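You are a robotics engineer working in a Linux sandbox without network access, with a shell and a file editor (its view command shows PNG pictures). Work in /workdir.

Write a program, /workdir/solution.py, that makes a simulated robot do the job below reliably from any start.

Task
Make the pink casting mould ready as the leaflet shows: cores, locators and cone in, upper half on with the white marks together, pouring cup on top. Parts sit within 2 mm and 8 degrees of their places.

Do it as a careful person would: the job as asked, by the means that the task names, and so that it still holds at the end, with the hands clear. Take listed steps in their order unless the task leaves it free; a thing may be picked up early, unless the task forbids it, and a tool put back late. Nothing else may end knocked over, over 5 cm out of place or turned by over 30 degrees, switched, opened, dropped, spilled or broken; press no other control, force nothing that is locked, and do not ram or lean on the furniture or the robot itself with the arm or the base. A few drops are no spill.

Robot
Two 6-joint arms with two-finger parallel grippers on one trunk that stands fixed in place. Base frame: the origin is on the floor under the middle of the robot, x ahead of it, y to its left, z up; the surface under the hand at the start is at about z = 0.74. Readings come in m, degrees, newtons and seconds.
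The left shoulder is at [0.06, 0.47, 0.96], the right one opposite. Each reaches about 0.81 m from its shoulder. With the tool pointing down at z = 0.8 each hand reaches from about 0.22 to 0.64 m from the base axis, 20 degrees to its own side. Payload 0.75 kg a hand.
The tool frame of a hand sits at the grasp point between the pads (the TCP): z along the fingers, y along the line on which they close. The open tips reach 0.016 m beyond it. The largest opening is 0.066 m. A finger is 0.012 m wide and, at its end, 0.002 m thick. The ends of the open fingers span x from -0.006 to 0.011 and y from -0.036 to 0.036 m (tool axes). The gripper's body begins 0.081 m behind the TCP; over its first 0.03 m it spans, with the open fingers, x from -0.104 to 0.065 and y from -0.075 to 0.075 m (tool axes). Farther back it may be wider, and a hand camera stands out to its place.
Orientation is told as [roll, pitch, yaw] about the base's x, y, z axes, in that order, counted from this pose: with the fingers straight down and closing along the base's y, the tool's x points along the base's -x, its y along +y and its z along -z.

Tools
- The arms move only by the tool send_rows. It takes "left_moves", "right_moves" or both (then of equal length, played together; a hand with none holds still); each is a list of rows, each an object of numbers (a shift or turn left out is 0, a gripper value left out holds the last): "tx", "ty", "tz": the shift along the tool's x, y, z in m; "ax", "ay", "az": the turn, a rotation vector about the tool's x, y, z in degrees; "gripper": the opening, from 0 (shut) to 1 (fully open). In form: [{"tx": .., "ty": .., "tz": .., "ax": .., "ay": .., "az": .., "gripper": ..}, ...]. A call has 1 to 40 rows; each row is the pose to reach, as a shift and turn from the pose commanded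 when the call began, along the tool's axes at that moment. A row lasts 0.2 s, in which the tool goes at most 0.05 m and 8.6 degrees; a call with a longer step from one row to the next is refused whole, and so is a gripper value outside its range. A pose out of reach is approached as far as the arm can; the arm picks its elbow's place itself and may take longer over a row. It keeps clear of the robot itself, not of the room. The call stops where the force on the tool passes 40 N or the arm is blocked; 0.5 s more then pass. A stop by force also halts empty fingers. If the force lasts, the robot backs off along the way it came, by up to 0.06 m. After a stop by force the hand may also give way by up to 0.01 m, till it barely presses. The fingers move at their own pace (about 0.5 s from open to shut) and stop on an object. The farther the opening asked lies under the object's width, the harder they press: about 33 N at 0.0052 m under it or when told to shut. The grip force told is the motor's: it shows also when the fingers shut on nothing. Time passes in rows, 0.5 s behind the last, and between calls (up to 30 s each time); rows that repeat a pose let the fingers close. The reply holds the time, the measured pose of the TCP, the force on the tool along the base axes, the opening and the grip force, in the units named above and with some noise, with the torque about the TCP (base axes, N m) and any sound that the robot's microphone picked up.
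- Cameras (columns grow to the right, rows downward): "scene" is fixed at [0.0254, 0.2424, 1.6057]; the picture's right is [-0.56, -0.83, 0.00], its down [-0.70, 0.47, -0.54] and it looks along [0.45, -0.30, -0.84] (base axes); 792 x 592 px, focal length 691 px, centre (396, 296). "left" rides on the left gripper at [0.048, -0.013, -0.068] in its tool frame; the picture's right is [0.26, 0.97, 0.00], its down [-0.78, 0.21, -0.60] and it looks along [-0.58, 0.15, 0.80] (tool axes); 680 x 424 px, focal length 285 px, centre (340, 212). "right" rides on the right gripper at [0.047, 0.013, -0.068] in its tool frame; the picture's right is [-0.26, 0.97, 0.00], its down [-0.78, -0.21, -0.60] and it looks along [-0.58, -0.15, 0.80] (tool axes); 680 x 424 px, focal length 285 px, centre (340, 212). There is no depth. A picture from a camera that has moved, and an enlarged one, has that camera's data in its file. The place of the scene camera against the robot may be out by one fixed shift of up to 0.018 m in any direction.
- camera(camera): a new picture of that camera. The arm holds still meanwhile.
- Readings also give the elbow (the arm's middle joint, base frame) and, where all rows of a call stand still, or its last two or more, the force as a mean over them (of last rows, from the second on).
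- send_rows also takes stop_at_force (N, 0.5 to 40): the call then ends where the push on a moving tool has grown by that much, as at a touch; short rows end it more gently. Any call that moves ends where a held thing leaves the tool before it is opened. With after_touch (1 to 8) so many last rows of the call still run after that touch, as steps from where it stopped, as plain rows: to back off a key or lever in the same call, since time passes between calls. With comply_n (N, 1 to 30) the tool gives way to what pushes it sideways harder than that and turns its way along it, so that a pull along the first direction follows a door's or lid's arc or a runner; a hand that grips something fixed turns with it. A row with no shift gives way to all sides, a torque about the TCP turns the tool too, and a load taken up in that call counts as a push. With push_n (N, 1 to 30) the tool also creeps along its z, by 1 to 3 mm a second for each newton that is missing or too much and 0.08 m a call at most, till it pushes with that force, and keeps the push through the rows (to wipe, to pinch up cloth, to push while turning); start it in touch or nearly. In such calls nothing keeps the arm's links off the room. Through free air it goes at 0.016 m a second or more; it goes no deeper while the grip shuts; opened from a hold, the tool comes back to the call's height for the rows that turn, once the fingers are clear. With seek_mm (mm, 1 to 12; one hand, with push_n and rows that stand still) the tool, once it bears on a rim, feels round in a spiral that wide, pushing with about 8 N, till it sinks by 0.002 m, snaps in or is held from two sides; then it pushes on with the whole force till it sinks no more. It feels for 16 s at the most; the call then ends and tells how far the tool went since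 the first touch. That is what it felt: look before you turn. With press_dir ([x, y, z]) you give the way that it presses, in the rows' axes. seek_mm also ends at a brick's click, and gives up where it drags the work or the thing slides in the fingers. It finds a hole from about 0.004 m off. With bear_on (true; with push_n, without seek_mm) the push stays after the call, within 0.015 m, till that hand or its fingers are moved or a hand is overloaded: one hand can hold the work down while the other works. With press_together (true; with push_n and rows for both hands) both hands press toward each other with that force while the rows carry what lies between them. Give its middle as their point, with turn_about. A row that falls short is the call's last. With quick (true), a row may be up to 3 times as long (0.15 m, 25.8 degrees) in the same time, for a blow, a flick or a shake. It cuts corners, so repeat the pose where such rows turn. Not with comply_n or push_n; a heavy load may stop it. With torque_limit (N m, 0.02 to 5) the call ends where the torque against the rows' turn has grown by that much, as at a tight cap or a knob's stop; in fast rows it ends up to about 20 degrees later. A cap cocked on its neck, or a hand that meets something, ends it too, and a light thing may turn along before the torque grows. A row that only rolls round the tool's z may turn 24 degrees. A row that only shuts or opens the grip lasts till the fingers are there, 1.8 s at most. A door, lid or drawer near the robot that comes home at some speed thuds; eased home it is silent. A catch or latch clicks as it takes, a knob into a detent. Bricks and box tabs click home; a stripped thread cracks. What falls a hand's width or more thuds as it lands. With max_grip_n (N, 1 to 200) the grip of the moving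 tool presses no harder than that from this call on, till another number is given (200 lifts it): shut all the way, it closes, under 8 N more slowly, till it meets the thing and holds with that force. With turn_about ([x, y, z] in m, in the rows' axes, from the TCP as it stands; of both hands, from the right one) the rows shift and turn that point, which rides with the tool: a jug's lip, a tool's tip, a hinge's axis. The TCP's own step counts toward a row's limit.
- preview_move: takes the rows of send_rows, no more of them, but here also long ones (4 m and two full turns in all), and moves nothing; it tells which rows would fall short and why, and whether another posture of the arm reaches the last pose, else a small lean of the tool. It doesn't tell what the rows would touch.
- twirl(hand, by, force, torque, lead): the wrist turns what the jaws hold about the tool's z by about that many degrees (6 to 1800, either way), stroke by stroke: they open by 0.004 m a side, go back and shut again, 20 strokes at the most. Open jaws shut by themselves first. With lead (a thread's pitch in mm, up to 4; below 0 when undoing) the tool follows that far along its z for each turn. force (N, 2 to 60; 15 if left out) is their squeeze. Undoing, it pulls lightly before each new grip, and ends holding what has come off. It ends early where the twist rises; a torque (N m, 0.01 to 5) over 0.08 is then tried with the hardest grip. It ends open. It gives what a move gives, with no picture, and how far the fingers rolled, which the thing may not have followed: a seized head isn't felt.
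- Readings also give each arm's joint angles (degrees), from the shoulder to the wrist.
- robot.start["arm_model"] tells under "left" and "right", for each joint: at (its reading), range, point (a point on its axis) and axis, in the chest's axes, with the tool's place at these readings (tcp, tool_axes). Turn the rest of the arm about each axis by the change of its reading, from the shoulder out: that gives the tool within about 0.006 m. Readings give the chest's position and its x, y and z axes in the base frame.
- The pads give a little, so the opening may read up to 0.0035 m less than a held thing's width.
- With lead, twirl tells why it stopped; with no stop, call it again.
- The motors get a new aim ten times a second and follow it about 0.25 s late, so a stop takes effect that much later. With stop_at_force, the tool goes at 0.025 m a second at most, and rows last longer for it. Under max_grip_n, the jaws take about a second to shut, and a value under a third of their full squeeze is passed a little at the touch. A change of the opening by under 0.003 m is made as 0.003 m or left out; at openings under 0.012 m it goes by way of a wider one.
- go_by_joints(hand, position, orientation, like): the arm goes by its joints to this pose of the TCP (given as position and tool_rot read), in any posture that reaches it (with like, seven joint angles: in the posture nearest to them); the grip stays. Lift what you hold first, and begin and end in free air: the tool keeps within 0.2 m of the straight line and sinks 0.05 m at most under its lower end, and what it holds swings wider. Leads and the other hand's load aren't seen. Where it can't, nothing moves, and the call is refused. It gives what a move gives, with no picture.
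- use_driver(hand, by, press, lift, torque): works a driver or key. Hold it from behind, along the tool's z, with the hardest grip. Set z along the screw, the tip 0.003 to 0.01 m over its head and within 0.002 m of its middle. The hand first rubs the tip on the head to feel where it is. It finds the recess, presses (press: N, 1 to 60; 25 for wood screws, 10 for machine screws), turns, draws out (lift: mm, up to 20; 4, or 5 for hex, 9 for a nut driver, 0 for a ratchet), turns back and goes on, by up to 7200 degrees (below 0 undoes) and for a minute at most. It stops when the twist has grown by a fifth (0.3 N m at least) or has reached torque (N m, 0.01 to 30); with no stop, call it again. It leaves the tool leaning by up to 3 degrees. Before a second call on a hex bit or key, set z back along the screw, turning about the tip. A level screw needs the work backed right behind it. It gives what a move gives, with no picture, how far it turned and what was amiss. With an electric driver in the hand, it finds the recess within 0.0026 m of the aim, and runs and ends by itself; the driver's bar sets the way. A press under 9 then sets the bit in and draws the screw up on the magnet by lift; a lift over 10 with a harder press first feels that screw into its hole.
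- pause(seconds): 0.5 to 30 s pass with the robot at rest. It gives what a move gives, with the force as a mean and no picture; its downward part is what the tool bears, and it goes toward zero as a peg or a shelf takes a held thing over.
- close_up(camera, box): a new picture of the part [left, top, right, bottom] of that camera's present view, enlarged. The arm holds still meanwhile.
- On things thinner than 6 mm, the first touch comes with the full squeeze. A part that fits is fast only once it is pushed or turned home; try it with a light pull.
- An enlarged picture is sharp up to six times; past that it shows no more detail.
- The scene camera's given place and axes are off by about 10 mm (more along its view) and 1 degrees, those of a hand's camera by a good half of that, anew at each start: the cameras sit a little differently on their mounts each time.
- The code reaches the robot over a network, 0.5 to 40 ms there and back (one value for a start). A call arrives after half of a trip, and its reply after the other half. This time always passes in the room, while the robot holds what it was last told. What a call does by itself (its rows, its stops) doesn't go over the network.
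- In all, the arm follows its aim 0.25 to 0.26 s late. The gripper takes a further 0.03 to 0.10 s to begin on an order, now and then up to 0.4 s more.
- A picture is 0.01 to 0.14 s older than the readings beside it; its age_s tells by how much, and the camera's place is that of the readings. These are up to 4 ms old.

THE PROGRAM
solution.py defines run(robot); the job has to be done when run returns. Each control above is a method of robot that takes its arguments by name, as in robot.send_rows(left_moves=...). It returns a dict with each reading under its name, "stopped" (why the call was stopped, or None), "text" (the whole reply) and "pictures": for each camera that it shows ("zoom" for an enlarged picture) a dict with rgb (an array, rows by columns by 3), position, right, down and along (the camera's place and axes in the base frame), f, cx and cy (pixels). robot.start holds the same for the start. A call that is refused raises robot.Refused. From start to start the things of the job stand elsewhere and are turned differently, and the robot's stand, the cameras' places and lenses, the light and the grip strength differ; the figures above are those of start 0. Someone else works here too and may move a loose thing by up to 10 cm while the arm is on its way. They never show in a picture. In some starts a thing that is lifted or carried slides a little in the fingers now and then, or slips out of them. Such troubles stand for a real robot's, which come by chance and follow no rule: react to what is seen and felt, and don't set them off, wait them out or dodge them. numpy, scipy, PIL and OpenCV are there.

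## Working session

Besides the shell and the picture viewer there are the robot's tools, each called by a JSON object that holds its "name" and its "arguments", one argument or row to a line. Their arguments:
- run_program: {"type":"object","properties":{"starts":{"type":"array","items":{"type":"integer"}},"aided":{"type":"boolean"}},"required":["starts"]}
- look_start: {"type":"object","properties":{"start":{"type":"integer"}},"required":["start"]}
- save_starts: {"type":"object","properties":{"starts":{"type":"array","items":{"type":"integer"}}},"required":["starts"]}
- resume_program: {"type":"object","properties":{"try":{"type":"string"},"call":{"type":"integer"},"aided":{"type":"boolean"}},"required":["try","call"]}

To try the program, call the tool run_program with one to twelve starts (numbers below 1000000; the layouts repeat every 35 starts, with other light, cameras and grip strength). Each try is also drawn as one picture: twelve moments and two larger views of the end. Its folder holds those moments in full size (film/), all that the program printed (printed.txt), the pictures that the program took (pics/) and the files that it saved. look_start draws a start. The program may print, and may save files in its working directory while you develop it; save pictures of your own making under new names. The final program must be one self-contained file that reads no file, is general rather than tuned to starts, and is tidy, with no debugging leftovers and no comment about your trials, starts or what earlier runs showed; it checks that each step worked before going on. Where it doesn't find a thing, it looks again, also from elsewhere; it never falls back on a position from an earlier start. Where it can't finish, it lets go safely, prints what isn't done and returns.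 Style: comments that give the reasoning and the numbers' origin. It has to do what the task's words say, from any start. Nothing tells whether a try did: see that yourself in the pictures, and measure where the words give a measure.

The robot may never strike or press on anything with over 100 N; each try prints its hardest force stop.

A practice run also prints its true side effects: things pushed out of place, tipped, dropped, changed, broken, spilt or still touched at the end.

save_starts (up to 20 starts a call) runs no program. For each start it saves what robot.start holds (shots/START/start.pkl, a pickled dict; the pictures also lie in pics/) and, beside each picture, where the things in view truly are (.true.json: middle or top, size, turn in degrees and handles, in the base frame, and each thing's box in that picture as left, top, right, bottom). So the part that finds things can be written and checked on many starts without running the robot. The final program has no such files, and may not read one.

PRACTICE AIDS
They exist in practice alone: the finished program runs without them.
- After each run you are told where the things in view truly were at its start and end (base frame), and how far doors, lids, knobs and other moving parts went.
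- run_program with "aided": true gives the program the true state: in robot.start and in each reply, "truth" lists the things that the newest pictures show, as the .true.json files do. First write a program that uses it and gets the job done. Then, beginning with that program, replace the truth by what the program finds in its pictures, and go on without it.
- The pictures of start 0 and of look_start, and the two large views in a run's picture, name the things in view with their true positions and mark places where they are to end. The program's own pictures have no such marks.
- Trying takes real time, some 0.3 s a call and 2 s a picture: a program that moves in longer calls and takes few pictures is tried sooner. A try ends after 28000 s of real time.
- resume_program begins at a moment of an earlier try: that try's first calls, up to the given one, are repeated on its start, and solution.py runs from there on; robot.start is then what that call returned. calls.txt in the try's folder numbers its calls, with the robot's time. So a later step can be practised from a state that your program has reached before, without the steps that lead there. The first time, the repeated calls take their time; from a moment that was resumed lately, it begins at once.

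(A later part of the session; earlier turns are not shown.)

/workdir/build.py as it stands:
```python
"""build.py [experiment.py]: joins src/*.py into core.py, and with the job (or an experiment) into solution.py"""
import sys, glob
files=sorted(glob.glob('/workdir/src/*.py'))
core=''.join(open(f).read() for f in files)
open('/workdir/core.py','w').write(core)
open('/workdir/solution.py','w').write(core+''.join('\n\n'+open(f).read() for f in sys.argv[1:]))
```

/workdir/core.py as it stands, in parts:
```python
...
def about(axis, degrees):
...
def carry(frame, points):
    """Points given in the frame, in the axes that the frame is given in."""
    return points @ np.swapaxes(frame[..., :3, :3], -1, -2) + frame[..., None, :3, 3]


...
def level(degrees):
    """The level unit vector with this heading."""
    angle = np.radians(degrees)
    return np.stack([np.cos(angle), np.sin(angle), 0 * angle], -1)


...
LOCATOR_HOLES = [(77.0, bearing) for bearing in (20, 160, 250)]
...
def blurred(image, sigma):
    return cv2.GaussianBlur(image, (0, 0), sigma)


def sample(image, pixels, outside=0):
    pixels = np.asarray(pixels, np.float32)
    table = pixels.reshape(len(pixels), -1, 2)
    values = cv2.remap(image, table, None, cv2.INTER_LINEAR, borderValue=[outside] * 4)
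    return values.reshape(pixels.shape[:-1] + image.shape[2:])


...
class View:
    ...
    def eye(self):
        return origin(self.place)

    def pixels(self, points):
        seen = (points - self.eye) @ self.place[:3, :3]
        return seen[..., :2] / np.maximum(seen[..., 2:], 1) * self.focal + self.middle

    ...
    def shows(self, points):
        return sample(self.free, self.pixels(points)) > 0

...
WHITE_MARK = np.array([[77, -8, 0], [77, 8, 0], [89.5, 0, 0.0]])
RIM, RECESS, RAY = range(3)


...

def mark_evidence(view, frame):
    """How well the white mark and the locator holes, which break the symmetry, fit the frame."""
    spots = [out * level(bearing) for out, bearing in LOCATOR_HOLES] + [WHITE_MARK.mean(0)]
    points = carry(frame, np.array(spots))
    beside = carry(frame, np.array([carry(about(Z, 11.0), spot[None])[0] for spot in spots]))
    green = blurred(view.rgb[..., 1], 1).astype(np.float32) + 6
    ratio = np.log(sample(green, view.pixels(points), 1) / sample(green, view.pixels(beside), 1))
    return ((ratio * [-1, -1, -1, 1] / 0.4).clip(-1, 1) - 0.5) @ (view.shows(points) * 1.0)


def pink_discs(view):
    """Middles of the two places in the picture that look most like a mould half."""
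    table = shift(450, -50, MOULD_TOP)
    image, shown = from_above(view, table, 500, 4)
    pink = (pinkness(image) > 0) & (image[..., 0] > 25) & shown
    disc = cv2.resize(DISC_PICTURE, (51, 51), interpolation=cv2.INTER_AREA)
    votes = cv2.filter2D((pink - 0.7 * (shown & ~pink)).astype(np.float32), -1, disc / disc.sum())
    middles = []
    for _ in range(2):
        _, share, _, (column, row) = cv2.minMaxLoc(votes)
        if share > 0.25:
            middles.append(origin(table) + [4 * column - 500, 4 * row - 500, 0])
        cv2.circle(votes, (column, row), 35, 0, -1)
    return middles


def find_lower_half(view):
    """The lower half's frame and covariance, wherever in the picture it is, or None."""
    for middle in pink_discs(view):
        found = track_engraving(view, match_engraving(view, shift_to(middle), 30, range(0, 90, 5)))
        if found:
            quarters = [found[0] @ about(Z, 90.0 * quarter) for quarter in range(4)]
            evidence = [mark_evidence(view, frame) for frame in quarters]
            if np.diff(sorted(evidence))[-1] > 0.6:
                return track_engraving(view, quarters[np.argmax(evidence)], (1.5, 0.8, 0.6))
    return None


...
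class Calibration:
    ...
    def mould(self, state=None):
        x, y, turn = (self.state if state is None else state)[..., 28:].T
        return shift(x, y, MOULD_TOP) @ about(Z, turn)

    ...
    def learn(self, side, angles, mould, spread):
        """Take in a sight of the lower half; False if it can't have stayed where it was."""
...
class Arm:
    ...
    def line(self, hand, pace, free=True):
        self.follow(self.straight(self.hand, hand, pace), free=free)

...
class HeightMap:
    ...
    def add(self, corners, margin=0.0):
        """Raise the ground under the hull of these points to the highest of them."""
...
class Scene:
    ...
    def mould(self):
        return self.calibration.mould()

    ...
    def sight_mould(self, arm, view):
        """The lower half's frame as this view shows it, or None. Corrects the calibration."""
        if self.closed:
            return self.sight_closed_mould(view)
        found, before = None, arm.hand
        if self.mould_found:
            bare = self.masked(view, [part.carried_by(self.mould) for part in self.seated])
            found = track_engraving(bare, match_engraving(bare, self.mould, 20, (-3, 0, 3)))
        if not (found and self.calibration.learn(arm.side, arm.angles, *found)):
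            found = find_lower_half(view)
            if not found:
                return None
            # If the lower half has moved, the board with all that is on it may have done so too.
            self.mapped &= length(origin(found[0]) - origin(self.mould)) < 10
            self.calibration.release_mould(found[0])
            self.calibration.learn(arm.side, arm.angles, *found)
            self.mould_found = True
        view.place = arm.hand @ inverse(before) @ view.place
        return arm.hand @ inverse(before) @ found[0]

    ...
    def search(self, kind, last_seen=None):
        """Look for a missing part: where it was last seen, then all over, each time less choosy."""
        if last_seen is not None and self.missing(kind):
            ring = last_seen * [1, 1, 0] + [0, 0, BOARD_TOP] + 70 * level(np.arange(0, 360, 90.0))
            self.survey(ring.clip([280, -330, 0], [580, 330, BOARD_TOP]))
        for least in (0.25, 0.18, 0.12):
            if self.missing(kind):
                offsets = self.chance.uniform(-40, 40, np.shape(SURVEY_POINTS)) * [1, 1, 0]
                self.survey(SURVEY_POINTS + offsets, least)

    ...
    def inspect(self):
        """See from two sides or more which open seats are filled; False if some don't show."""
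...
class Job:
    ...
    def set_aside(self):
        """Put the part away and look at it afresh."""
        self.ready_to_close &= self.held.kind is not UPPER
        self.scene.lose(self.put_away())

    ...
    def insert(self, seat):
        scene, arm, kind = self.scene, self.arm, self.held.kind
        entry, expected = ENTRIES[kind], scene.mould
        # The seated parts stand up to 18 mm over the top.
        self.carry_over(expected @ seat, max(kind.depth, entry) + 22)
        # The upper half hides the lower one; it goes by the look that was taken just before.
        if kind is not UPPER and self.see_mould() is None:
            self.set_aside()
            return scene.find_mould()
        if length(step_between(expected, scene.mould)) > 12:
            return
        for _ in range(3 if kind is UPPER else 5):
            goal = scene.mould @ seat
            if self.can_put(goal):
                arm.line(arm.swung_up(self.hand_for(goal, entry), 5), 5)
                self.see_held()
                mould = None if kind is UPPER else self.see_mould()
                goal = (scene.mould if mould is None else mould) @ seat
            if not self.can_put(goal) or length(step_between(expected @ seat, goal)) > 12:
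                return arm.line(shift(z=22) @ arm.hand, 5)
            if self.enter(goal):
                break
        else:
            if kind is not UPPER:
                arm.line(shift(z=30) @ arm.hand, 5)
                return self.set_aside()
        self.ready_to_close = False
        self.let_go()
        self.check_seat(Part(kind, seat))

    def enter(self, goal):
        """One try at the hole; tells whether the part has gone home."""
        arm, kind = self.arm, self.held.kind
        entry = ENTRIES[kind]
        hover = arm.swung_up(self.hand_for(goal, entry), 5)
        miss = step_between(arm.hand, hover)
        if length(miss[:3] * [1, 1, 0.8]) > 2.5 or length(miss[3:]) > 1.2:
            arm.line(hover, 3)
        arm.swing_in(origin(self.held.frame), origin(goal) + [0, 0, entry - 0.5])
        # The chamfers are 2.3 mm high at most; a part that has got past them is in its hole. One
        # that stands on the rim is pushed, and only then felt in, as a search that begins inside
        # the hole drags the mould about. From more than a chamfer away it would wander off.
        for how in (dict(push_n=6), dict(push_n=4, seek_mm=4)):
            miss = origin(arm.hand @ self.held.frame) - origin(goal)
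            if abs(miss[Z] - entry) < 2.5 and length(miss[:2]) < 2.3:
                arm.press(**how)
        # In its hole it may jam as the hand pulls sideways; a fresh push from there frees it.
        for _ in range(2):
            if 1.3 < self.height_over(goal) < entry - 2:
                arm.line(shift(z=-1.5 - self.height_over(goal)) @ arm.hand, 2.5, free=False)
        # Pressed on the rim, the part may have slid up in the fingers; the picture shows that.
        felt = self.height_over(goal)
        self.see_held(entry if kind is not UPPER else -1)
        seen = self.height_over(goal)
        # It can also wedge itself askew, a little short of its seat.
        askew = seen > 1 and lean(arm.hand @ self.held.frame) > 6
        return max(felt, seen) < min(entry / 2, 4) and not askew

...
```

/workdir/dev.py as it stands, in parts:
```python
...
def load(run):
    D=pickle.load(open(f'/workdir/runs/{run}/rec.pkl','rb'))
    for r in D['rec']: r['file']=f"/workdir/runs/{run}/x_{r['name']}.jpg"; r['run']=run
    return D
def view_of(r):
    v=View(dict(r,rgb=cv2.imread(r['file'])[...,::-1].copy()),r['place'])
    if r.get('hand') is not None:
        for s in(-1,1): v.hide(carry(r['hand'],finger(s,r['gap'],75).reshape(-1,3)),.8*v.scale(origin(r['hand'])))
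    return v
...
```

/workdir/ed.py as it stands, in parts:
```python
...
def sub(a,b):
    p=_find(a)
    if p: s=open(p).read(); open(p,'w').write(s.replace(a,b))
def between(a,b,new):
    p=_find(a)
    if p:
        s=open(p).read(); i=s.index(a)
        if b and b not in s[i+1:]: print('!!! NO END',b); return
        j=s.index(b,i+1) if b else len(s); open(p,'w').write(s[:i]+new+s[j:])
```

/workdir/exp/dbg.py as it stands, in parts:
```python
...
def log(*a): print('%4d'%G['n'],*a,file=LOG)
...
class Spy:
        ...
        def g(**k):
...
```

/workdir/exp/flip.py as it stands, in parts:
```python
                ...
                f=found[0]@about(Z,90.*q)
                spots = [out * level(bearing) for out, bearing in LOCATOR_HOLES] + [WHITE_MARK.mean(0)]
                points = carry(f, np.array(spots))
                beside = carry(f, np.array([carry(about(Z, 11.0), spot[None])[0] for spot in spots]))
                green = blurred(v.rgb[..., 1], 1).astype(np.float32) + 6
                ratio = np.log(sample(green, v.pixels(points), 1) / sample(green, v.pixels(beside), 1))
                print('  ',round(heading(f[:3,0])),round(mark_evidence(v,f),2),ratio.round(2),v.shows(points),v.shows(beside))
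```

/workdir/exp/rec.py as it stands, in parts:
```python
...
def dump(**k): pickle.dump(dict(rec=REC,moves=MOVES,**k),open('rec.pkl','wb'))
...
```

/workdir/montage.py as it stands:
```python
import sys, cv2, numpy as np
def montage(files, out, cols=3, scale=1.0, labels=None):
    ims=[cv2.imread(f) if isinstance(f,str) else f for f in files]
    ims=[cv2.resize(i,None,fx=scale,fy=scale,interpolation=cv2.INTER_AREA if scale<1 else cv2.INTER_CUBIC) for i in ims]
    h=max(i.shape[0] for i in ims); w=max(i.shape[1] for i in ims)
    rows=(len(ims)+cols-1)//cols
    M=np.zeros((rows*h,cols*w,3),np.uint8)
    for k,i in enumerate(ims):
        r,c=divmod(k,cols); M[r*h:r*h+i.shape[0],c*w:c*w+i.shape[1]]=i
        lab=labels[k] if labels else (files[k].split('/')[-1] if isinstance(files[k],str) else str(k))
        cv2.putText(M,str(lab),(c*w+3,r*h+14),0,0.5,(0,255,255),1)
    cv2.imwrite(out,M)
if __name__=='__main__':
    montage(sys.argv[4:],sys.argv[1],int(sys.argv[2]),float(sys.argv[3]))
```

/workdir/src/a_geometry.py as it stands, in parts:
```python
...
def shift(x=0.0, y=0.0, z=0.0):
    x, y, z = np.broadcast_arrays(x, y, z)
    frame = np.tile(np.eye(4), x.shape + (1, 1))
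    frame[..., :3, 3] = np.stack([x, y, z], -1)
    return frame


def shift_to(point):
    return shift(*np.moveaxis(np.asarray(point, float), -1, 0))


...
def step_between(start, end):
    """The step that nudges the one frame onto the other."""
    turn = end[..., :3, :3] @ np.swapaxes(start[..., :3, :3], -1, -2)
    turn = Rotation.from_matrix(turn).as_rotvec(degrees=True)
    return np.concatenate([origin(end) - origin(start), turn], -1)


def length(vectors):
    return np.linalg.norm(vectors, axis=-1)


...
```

```bash
cd /workdir && cat exp/dbg.py
```

```text
import pickle, time, traceback, functools
np.set_printoptions(precision=1,suppress=True,linewidth=200)
REC=[]; MOVES=[]; G=dict(n=0,truth=[],off=np.zeros(3)); LOG=open('log.txt','w',buffering=1)
KN={'drop core':DROP,'round core':ROUND,'domed locator':LOCATOR,'spreader cone':CONE,'upper mould half':UPPER,'pouring cup':CUP}
def log(*a): print('%4d'%G['n'],*a,file=LOG)
def say(*a):
    log(*a); G['said']=G.get('said',0)+1
    if G['said']<8 or a[0].startswith(('END','Trace','OUT')): print(G['n'],' '.join(map(str,a))[:(900 if a[0].startswith('Trace') else 90)])
BUDGET=1100
class OutOfCalls(Exception): pass
class Spy:
    def __init__(s,r):
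        s.r=r; s.start=dict(r.start); s.Refused=r.Refused; P=s.start['pictures']=dict(r.start.get('pictures') or {})
        for c in ('left','right'):
            if c not in P: P[c]=r.camera(camera=c)['pictures'][c]
    def __getattr__(s,n):
        f=getattr(s.r,n)
        def g(**k):
            try: r=f(**k)
            except s.r.Refused as e: say('REFUSED',n,e); raise
            G['n']+=1
            if G['n']>BUDGET: raise OutOfCalls()
            if r.get('stopped'): (log if 'push_n' in k else say)('STOPPED',n,r['stopped'])
            extra=[l for l in r.get('text','').split('\n') if n in('send_rows','go_by_joints') and not l.startswith(('clock','left_','right_','chest','left joints allow','right joints allow')) and 'stops so far' not in l]
            if extra: log('TEXT',extra)
            if 'truth' in r and r.get('pictures'): G['truth']=r['truth']
            return r
        return g
def wrap(owner,name):
    def deco(f):
        old=getattr(owner,name) if owner else globals()[name]
        def new(*a,**k): return f(old,*a,**k)
        setattr(owner,name,new) if owner else globals().__setitem__(name,new)
    return deco
def true_of(part):
    T=[t for t in G['truth'] if KN.get(t['name']) is part.kind]
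    for t in G['truth']:
        if t['name']=='lower mould half' and 'offset' not in G and G['job'].scene.bench.board is not None: G['offset']=origin(G['job'].scene.mould)-np.array(t['centre'])*1000-[0,0,10]
    if not T: return ''
    t=min(T,key=lambda t:length(np.array(t['centre'])*1000-part.middle))
    return 'TRUE %s t%s'%(np.array(t['centre'])*1000+G.get('offset',0)-part.middle,t['tilt'])
def desc(p): return '%s %s lean %.0f'%(p.kind.name,p.middle.round(),lean(p.frame))
@wrap(Arm,'picture')
def _(old,s,*a):
    v=old(s,*a); n=G['n']; cv2.imwrite(f'x_{n}.jpg',v.rgb[...,::-1],[cv2.IMWRITE_JPEG_QUALITY,95,cv2.IMWRITE_JPEG_SAMPLING_FACTOR,cv2.IMWRITE_JPEG_SAMPLING_FACTOR_444])
    REC.append(dict(name=n,f=v.focal,cx=v.middle[0]+.5,cy=v.middle[1]+.5,place=v.place,hand=s.hand,gap=s.gap,side=s.side,angles=s.angles,truth=G['truth'],fits=[],mould=s.calibration.mould())); v.rec=REC[-1]; return v
@wrap(Arm,'follow')
def _(old,s,path,*a,**k):
    b=s.angles; old(s,path,*a,**k); MOVES.append(dict(n=G['n'],side=s.side,before=b,goal=path[-1],aim=s.aim,got=s.angles,way=s.way,load=s.load,force=s.reply[s.side+'_wrist_force'],free=k.get('free',True)))
@wrap(None,'travel')
def _(old,arm,hand,*a,**k):
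    n=G['n']; G['trav']=[]; old(arm,hand,*a,**k); e=step_between(hand,arm.hand)
    if G['trav'] and (G['trav'][0]>45 or length(e[:3])>8): log('  travel top +%.0f miss'%G['trav'][0],e[:3],G['n']-n)
@wrap(Arm,'follow')
def _(old,s,path,*a,**k):
    z=origin(s.calibration.hand(s.side,np.vstack([s.angles,path])))[:,2]; G.setdefault('trav',[]).append(z.max()-max(z[0],z[-1])); old(s,path,*a,**k)
@wrap(Arm,'restate_aim')
def _(old,s): (say if G['n']>2 and not G.get('seeking') else log)('restate',s.side,s.aim-s.angles); old(s)
@wrap(Arm,'find_mount')
def _(old,s): r=old(s); log('mount',s.side,'%.2f'%r[0],step_between(usual_mount(s.side),r[1])); return r
@wrap(Calibration,'learn')
def _(old,s,side,angles,m,sp):
    e=step_between(s.mould(),m); r=old(s,side,angles,m,sp); (log if r else say)('  learn',side,e,r); return r
@wrap(Scene,'sight_mould')
def _(old,s,a,v):
    r=old(s,a,v); v.rec['seen']=r if r is None else inverse(v.place)@r
    if r is None: log('  mould not seen')
    return r
@wrap(Scene,'survey')
def _(old,s,p,*a):
    log('survey',len(p),a); old(s,p,*a); m={k.name:s.missing(k) for k in LEAFLET_ORDER if s.missing(k)}; (say if m else log)('missing',m)
    if 'scene' not in G: G['scene']=1; pickle.dump((s.calibration.state,s.bench.fixed.astype(np.float16),np.packbits(s.bench.bare),s.bench.board,[(p.kind.name,p.frame) for p in s.loose]),open('scene.pkl','wb'))
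@wrap(Scene,'examine')
def _(old,s,p): log('examine',p); old(s,p)
@wrap(None,'recognise')
def _(old,P,p,g):
    r=old(P,p,g); log('  recognise',r[0] and desc(Part(*r[:2])),'%.2f'%r[2],r[0] and true_of(Part(*r[:2])))
    for q in P:
        if r[0]: q.view.rec['fits'].append((r[0].name,inverse(q.view.place)@r[1]))
    return r
@wrap(None,'fit_solid')
def _(old,solid,frame,views,*a):
    r=old(solid,frame,views,*a); G.setdefault('fits',[]).append((r,frame,views)); del G['fits'][:-3]; return r
def note_fit(kind,frame,view): view.rec['fits'].append((kind.name,inverse(view.place)@frame))
@wrap(Scene,'confirm')
def _(old,s,a,p):
    r=old(s,a,p); (f,sc),_,V=G['fits'][-1]; note_fit(p.kind,f,V[0]); (log if r else say)('  confirm',p.kind.name,'%.2f'%sc,r is not None,step_between(p.frame,f),true_of(Part(p.kind,f))); return r
@wrap(Scene,'lose')
def _(old,s,p): (log if p.kind in(UPPER,CUP) else say)('LOSE',desc(p)); old(s,p)
@wrap(Job,'pick')
def _(old,s,p,h):
    log('PICK',desc(p),s.arm.side,'tilt %.0f'%(180-lean(h)),'camdown' if h[2,0]<0 else 'camup','roll %.0f'%np.degrees(np.arcsin(h[2,1])),'width %.1f'%s.width,'PINCH' if s.stages is None else ''); old(s,p,h); log('  gap',s.arm.gap)
@wrap(Job,'see_held')
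def _(old,s,*a):
    b=s.held; r=old(s,*a); m=shift_to(b.kind.middle); note_fit(b.kind,s.arm.hand@s.held.frame,G['fits'][-1][2][0])
    log('  held %.2f %.2f %.2f'%tuple(x[0][1] for x in G['fits'][-3:]),step_between(b.frame@m,s.held.frame@m),'gap %.1f'%s.arm.gap,true_of(s.held.carried_by(s.arm.hand))); return r
@wrap(Job,'gripping')
def _(old,s):
    r=old(s)
    if not r: say('NO GRIP gap %.1f'%s.arm.gap)
    return r
@wrap(Job,'can_put')
def _(old,s,g):
    r=old(s,g)
    if not r: say('CANNOT PUT')
    return r
@wrap(Arm,'press')
def _(old,s,**k):
    a=s.hand; t=s.reply['clock']; G['seeking']=1; G['tries']+=.1 if 'seek_mm' in k else .01; old(s,**k); G['seeking']=0; log('  seek' if 'seek_mm' in k else '  push',step_between(a,s.hand),'dt %.0f'%(s.reply['clock']-t))
@wrap(Job,'lift')
def _(old,s,f):
    a=s.arm.hand; n=G['n']; tq=gravity_torques(s.arm.side,s.arm.angles,s.arm.load)[1]; old(s,f)
    if s.arm.load or G['n']-n>1: log('  lift tq %.1f'%tq,step_between(a,s.arm.hand),G['n']-n)
@wrap(Job,'carry_over')
def _(old,s,g,h):
    old(s,g,h); log('  carried',step_between(s.hand_for(g,h),s.arm.hand),'tq %.1f'%gravity_torques(s.arm.side,s.arm.angles,s.arm.load)[1])
@wrap(Arm,'swing_in')
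def _(old,s,foot,mouth):
    n=G['n']; a=carry(s.hand,foot[None])[0]-mouth; old(s,foot,mouth); log('  swing from',a,'calls',G['n']-n,'to',carry(s.hand,foot[None])[0]-mouth+[0,0,ENTRIES[G['job'].held.kind]-.5])
@wrap(Job,'enter')
def _(old,s,g):
    G['tries']+=1; b=s.held; r=old(s,g); T=true_of(s.held.carried_by(s.arm.hand))
    log('  down',r,step_between(g,s.arm.hand@b.frame)[:3],step_between(g,s.arm.hand@s.held.frame),s.arm.reply[s.arm.side+'_wrist_force'],T); return r
@wrap(None,'fit_aslant')
def _(old,solid,p,h,t,V):
    f,sc=old(solid,p,h,t,V); k=UPPER if solid is UPPER.solid else CUP; log('  upper' if k is UPPER else '  cup aslant',origin(f),'lean %.1f score %.2f'%(lean(f),sc),true_of(Part(k,f)))
    for v in V: note_fit(k,f,v)
    return f,sc
@wrap(Scene,'sight_closed_mould')
def _(old,s,v):
    m=s.mould; r=old(s,v); (f,sc)=max((x[0] for x in G['fits'][-2:] if x[2][0] is v),key=lambda x:x[1]); log('  closed %.2f'%sc,step_between(m,f)[:3]); note_fit(UPPER,f,v); return r
@wrap(Scene,'inspect')
def _(old,s): log('inspect'); G['insp']=1; r=old(s); G['insp']=0; log('inspected',r,len(s.seated)); return r
@wrap(Job,'set_down')
def _(old,s,g): log('SET DOWN',desc(Part(s.held.kind,g)),'tilt %.0f'%(180-lean(s.hand_for(g,0)))); r=old(s,g); log('  at',step_between(g,r.frame)); return r
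@wrap(Job,'set_aside')
def _(old,s): say('ASIDE',s.held.kind.name); return old(s)
@wrap(Job,'insert')
def _(old,s,seat):
    h=s.hand_for(s.scene.mould@seat,0); log('INSERT',s.held.kind.name,origin(seat),'tilt %.0f'%(180-lean(h)),'camdown' if h[2,0]<0 else 'camup'); G['tries']=0; k=s.held.kind; old(s,seat); G.setdefault('all',[]).append(k.name[0]+'%g'%G['tries'])
@wrap(Arm,'settle')
def _(old,s,h,*a): e=step_between(h,s.hand); n=G['n']; old(s,h,*a); log('  settle',e[:3],'->',step_between(h,s.hand),G['n']-n)
@wrap(None,'is_seated')
def _(old,p,V):
    r=old(p,V); (a,_,_),(b,_,_)=G['fits'][-2:]
    for v in V: note_fit(p.kind,a[0],v)
    (log if r or G.get('insp') else say)('  seated',p.kind.name,r,'%.2f %.2f'%(a[1],b[1]),'%.1f %.1f'%(p.misfit(a[0]),p.misfit(b[0])),true_of(p.carried_by(G['job'].scene.mould))); return r
@wrap(Job,'__init__')
def _(old,s,r): G['job']=s; old(s,r)
@wrap(None,'run')
def _(old,robot):
    t=time.time(); c=time.process_time()
    try: old(Spy(robot))
    except OutOfCalls: say('OUT OF CALLS')
    except Exception: say(traceback.format_exc())
    pickle.dump(dict(rec=REC,moves=MOVES),open('rec.pkl','wb'))
    say('END %.0fs cpu %.0fs pics %d'%(time.time()-t,time.process_time()-c,len(REC)),*G.get('all',[]))
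```

```bash
cd /workdir && cp -r src old/030 2>/dev/null; cat > e1.py <<'E'
from ed import *
sub('''    spots = [out * level(bearing) for out, bearing in LOCATOR_HOLES] + [WHITE_MARK.mean(0)]
    points = carry(frame, np.array(spots))
    beside = carry(frame, np.array([carry(about(Z, 11.0), spot[None])[0] for spot in spots]))
    green = blurred(view.rgb[..., 1], 1).astype(np.float32) + 6
    ratio = np.log(sample(green, view.pixels(points), 1) / sample(green, view.pixels(beside), 1))
    return ((ratio * [-1, -1, -1, 1] / 0.4).clip(-1, 1) - 0.5) @ (view.shows(points) * 1.0)
''','''    spots = np.array([out * level(way) for out, way in LOCATOR_HOLES] + [WHITE_MARK.mean(0)])
    # Each is compared with the plain top on both sides of it, where that shows.
    points = np.array([carry(frame @ about(Z, turn), spots) for turn in (0.0, -10.0, 10.0)])
    shades = np.log(sample(blurred(view.rgb[..., 1], 1), view.pixels(points)) + 6.0)
    shown = view.shows(points)
    pairs = shown[0] & shown[1:]
    fits = ((shades[0] - shades[1:]) * [-1, -1, -1, 1] / 0.4).clip(0, 1) - 0.5
    return np.where(pairs, fits, 1).min(0) @ pairs.any(0)
''')
E
cat ed.py; ./py e1.py; python build.py exp/dbg.py
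cat > exp/marks.py <<'E'
from dev import *
import sys,collections
out=[]
for d in sorted(glob.glob('runs/029_*')+glob.glob('runs/030_*')):
    run=os.path.basename(d); R=load(run)['rec']
    up=[r['name'] for r in R if any(n=='upper half' for n,_ in r['fits'])]
    for r in R:
        if r.get('seen') is None: continue
        T=[t for t in r['truth'] if t['name']=='upper mould half']
        if T and T[0]['centre'][2]>.785: continue
        v=view_of(r); f=v.place@r['seen']
        e=[mark_evidence(v,f@about(Z,90.*q)) for q in range(4)]
        out.append((run,r['name'],e[0],max(e[1:]),np.argmax(e)))
import pickle; pickle.dump(out,open('marks.pkl','wb'))
a=np.array([o[2:4] for o in out if o[0]!='030_start80']); print(len(a))
print('own',np.percentile(a[:,0],[0,.5,1,5,25,50,75]).round(2)); print('margin',np.percentile(a[:,0]-a[:,1],[0,.5,1,5,25,50,75]).round(2))
print([(o[0],o[1],round(o[2],2),round(o[3],2)) for o in out if o[0]!='030_start80' and o[2]-o[3]<-.3])
print([(o[1],round(o[2],1),round(o[3],1)) for o in out if o[0]=='030_start80' and 340<o[1]<460])
E
./py exp/marks.py
```

```text
import glob
def _find(a):
    fs=[f for f in glob.glob('/workdir/src/*.py')+['/workdir/exp/dbg.py']*0 if a in open(f).read()]
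    if len(fs)!=1 or open(fs[0]).read().count(a)!=1: print('!!! NO UNIQUE MATCH',fs,repr(a[:90])); return None
    return fs[0]
def sub(a,b):
    p=_find(a)
    if p: s=open(p).read(); open(p,'w').write(s.replace(a,b))
def between(a,b,new):
    p=_find(a)
    if p:
        s=open(p).read(); i=s.index(a)
        if b and b not in s[i+1:]: print('!!! NO END',b); return
        j=s.index(b,i+1) if b else len(s); open(p,'w').write(s[:i]+new+s[j:])
1259
own [-1.   -0.5  -0.5   0.    0.5   1.    1.63]
margin [-1.  -0.5  0.   0.   0.5  1.5  2.3]
[('029_start68', 681, np.float64(-1.0), np.float64(-0.5)), ('029_start74', 432, np.float64(-0.5), np.float64(0.0)), ('029_start75', 478, np.float64(-1.0), np.float64(0.0)), ('030_start76', 511, np.float64(-0.5), np.float64(0.0)), ('030_start78', 467, np.float64(0.0), np.float64(0.5)), ('030_start79', 642, np.float64(-0.5), np.float64(0.0)), ('030_start84', 559, np.float64(-0.5), np.float64(0.5)), ('030_start86', 448, np.float64(0.5), np.float64(1.0)), ('030_start87', 434, np.float64(-0.5), np.float64(-0.07)), ('030_start87', 529, np.float64(-0.5), np.float64(0.0))]
[(352, np.float64(-0.5), np.float64(1.5)), (355, np.float64(-0.5), np.float64(1.0)), (358, np.float64(-0.4), np.float64(0.5)), (370, np.float64(-0.5), np.float64(1.5)), (380, np.float64(-1.0), np.float64(1.0)), (383, np.float64(-1.0), np.float64(1.0)), (391, np.float64(-1.0), np.float64(1.0)), (401, np.float64(-1.0), np.float64(1.0)), (411, np.float64(-1.0), np.float64(1.0)), (418, np.float64(-1.0), np.float64(1.0)), (445, np.float64(-0.5), np.float64(2.0)), (448, np.float64(-0.5), np.float64(2.0)), (455, np.float64(0.0), np.float64(2.0))]
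```

```bash
cd /workdir && cat > e1.py <<'E'
from ed import *
between('def mark_evidence(view, frame):','def pink_discs(view):','''def mark_evidence(view, frame):
    """How well the white mark and the locator holes, which break the symmetry, fit each quarter
    turn of the frame. Each that shows counts half a point for or against."""
    spots = np.array([out * level(way) for out, way in LOCATOR_HOLES] + [WHITE_MARK.mean(0)])
    # A spot is compared with the plain top 10 degrees to either side of it.
    points = carry(frame @ about(Z, np.add.outer([0, -10, 10], QUARTERS)), spots)
    shades = np.log(sample(blurred(view.rgb[..., 1], 1), view.pixels(points)) + 6.0)
    shown = view.shows(points)
    pairs = shown[0] & shown[1:]
    fits = ((shades[0] - shades[1:]) * [-1, -1, -1, 1] / 0.4).clip(0, 1) - 0.5
    return (np.where(pairs, fits, 1).min(0) * pairs.any(0)).sum(1)


''')
sub('''RIM, RECESS, RAY = range(3)
''','''QUARTERS = np.arange(0, 360, 90.0)
RIM, RECESS, RAY = range(3)
''')
sub('''def find_lower_half(view):
    """The lower half's frame and covariance, wherever in the picture it is, or None."""''','''def find_lower_half(view, last):
    """The lower half's frame and covariance, wherever in the picture it is, or None."""''')
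sub('''            quarters = [found[0] @ about(Z, 90.0 * quarter) for quarter in range(4)]
            evidence = [mark_evidence(view, frame) for frame in quarters]
''','''            quarters = found[0] @ about(Z, QUARTERS)
            # Near its last frame it has most likely been nudged, and not turned.
            evidence = mark_evidence(view, found[0]) + (length(step_between(last, quarters)) < 15)
''')
sub('''        if not (found and self.calibration.learn(arm.side, arm.angles, *found)):
            found = find_lower_half(view)
''','''        evidence = mark_evidence(view, found[0]) if found else np.zeros(4)
        turned = evidence.max() > evidence[0] + 1.6
        if turned or not (found and self.calibration.learn(arm.side, arm.angles, *found)):
            found = find_lower_half(view, self.mould)
''')
sub('''70 * level(np.arange(0, 360, 90.0))''','''70 * level(QUARTERS)''')
sub('''                return arm.line(shift(z=22) @ arm.hand, 5)
''','''                return self.draw_back()
''')
sub('''                arm.line(shift(z=30) @ arm.hand, 5)
                return self.set_aside()
''','''                self.draw_back()
                self.set_aside()
                # The seat may not be as empty as it is thought to be.
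                return scene.inspect()
''')
sub('''    def enter(self, goal):
''','''    def draw_back(self):
        """Along the part's own axis, since one that sits askew would else lift the mould."""
        axis = (self.arm.hand @ self.held.frame)[:3, Z]
        self.arm.line(shift_to(25 * axis * np.sign(axis[Z])) @ self.arm.hand, 5)

    def enter(self, goal):
''')
E
./py e1.py; python build.py exp/dbg.py; sed -n 1,75p src/a_geometry.py | grep -n -A8 -E "def (carry|about|step_between)"; grep -n "find_lower_half\|mark_evidence" src/*.py
sed -i 's/e=\[mark_evidence.*/e=mark_evidence(v,f)/' exp/marks.py; ./py exp/marks.py | cut -c1-600
```

```text
36:def about(axis, degrees):
37-    angle = np.radians(degrees)
38-    frame = np.tile(np.eye(4), angle.shape + (1, 1))
39-    a, b = (axis + 1) % 3, (axis + 2) % 3
40-    frame[..., a, a] = frame[..., b, b] = np.cos(angle)
41-    frame[..., b, a] = np.sin(angle)
42-    frame[..., a, b] = -np.sin(angle)
43-    return frame
44-
--
61:def carry(frame, points):
62-    """Points given in the frame, in the axes that the frame is given in."""
63-    return points @ np.swapaxes(frame[..., :3, :3], -1, -2) + frame[..., None, :3, 3]
64-
65-
66-def nudged(frame, step):
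67-    """The frame shifted by step[:3] and turned about its origin by step[3:]."""
68-    step = np.asarray(step, float)
69-    turn = Rotation.from_rotvec(step[..., 3:], degrees=True).as_matrix()
--
73:def step_between(start, end):
74-    """The step that nudges the one frame onto the other."""
75-    turn = end[..., :3, :3] @ np.swapaxes(start[..., :3, :3], -1, -2)
src/c_vision.py:307:def mark_evidence(view, frame):
src/c_vision.py:336:def find_lower_half(view, last):
src/c_vision.py:343:            evidence = mark_evidence(view, found[0]) + (length(step_between(last, quarters)) < 15)
src/g_scene.py:191:        evidence = mark_evidence(view, found[0]) if found else np.zeros(4)
src/g_scene.py:194:            found = find_lower_half(view, self.mould)
1259
own [-1.   -0.5  -0.5   0.    0.5   1.    1.63]
margin [-1.  -0.5  0.   0.   0.5  1.5  2.3]
[('029_start68', 681, np.float64(-1.0), np.float64(-0.5)), ('029_start74', 432, np.float64(-0.5), np.float64(0.0)), ('029_start75', 478, np.float64(-1.0), np.float64(0.0)), ('030_start76', 511, np.float64(-0.5), np.float64(0.0)), ('030_start78', 467, np.float64(0.0), np.float64(0.5)), ('030_start79', 642, np.float64(-0.5), np.float64(0.0)), ('030_start84', 559, np.float64(-0.5), np.float64(0.5)), ('030_start86', 448, np.float64(0.5), np.float64(1.0)), ('030_start87', 434, np.float64(-0.5), np.float64(-0.07)), ('030_start87', 529, np.float64(-0.5), np.float64(0.0))]
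[(352, np.float64(-0.5), np.float64(1.5)), (355, np.float64(-0.5), np.float64(1.0)), (358, np.float64(-0.4), np.float64(0.5)), (370, np.float64(-0.5), np.float64(1.5)), (380, np.float64(-1.0), np.float64(1.0)), (383, np.float64(-1.0), np.float64(1.0)), (391, np.float64(-1.0), np.float64(1.0)), (401, np.float64(-1.0), np.float64(1.0)), (411, np.float64(-1.0), np.float64(1.0)), (418, np.float64(-1.0), np.float64(1.0)), (445, np.float64(-0.5), np.float64(2.0)), (448, np.float64(-0.5), np.float64(2.0)), (455, np.float64(0.0), np.float64(2.0))]
```

```bash
cd /workdir && cat > exp/first.py <<'E'
from dev import *
ok=none=bad=0
for d in sorted(glob.glob('runs/029_*')+glob.glob('runs/030_*')):
    run=os.path.basename(d); R=[r for r in load(run)['rec'] if r.get('seen') is not None]
    for r in R[:8]+R[12:40:4]:
        if run=='030_start80' and r['name']>350: continue
        v=view_of(r); f=v.place@r['seen']; g=find_lower_half(v,np.eye(4))
        if g is None: none+=1; print('none',run,r['name'],mark_evidence(v,f)) if r['name']<45 else 0
        elif length(step_between(f,g[0]))<3: ok+=1
        else: bad+=1; print('BAD',run,r['name'],step_between(f,g[0]),mark_evidence(v,f))
print(ok,none,bad)
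E
./py exp/first.py; cat > e1.py <<'E'
from ed import *
sub('''        evidence = mark_evidence(view, found[0]) if found else np.zeros(4)
        turned''','''        # A hidden or shiny spot can tip the evidence by a point, so it must tip by clearly more.
        evidence = mark_evidence(view, found[0]) if found else np.zeros(4)
        turned''')
E
./py e1.py; python build.py exp/dbg.py
```

```text
314 45 0
```

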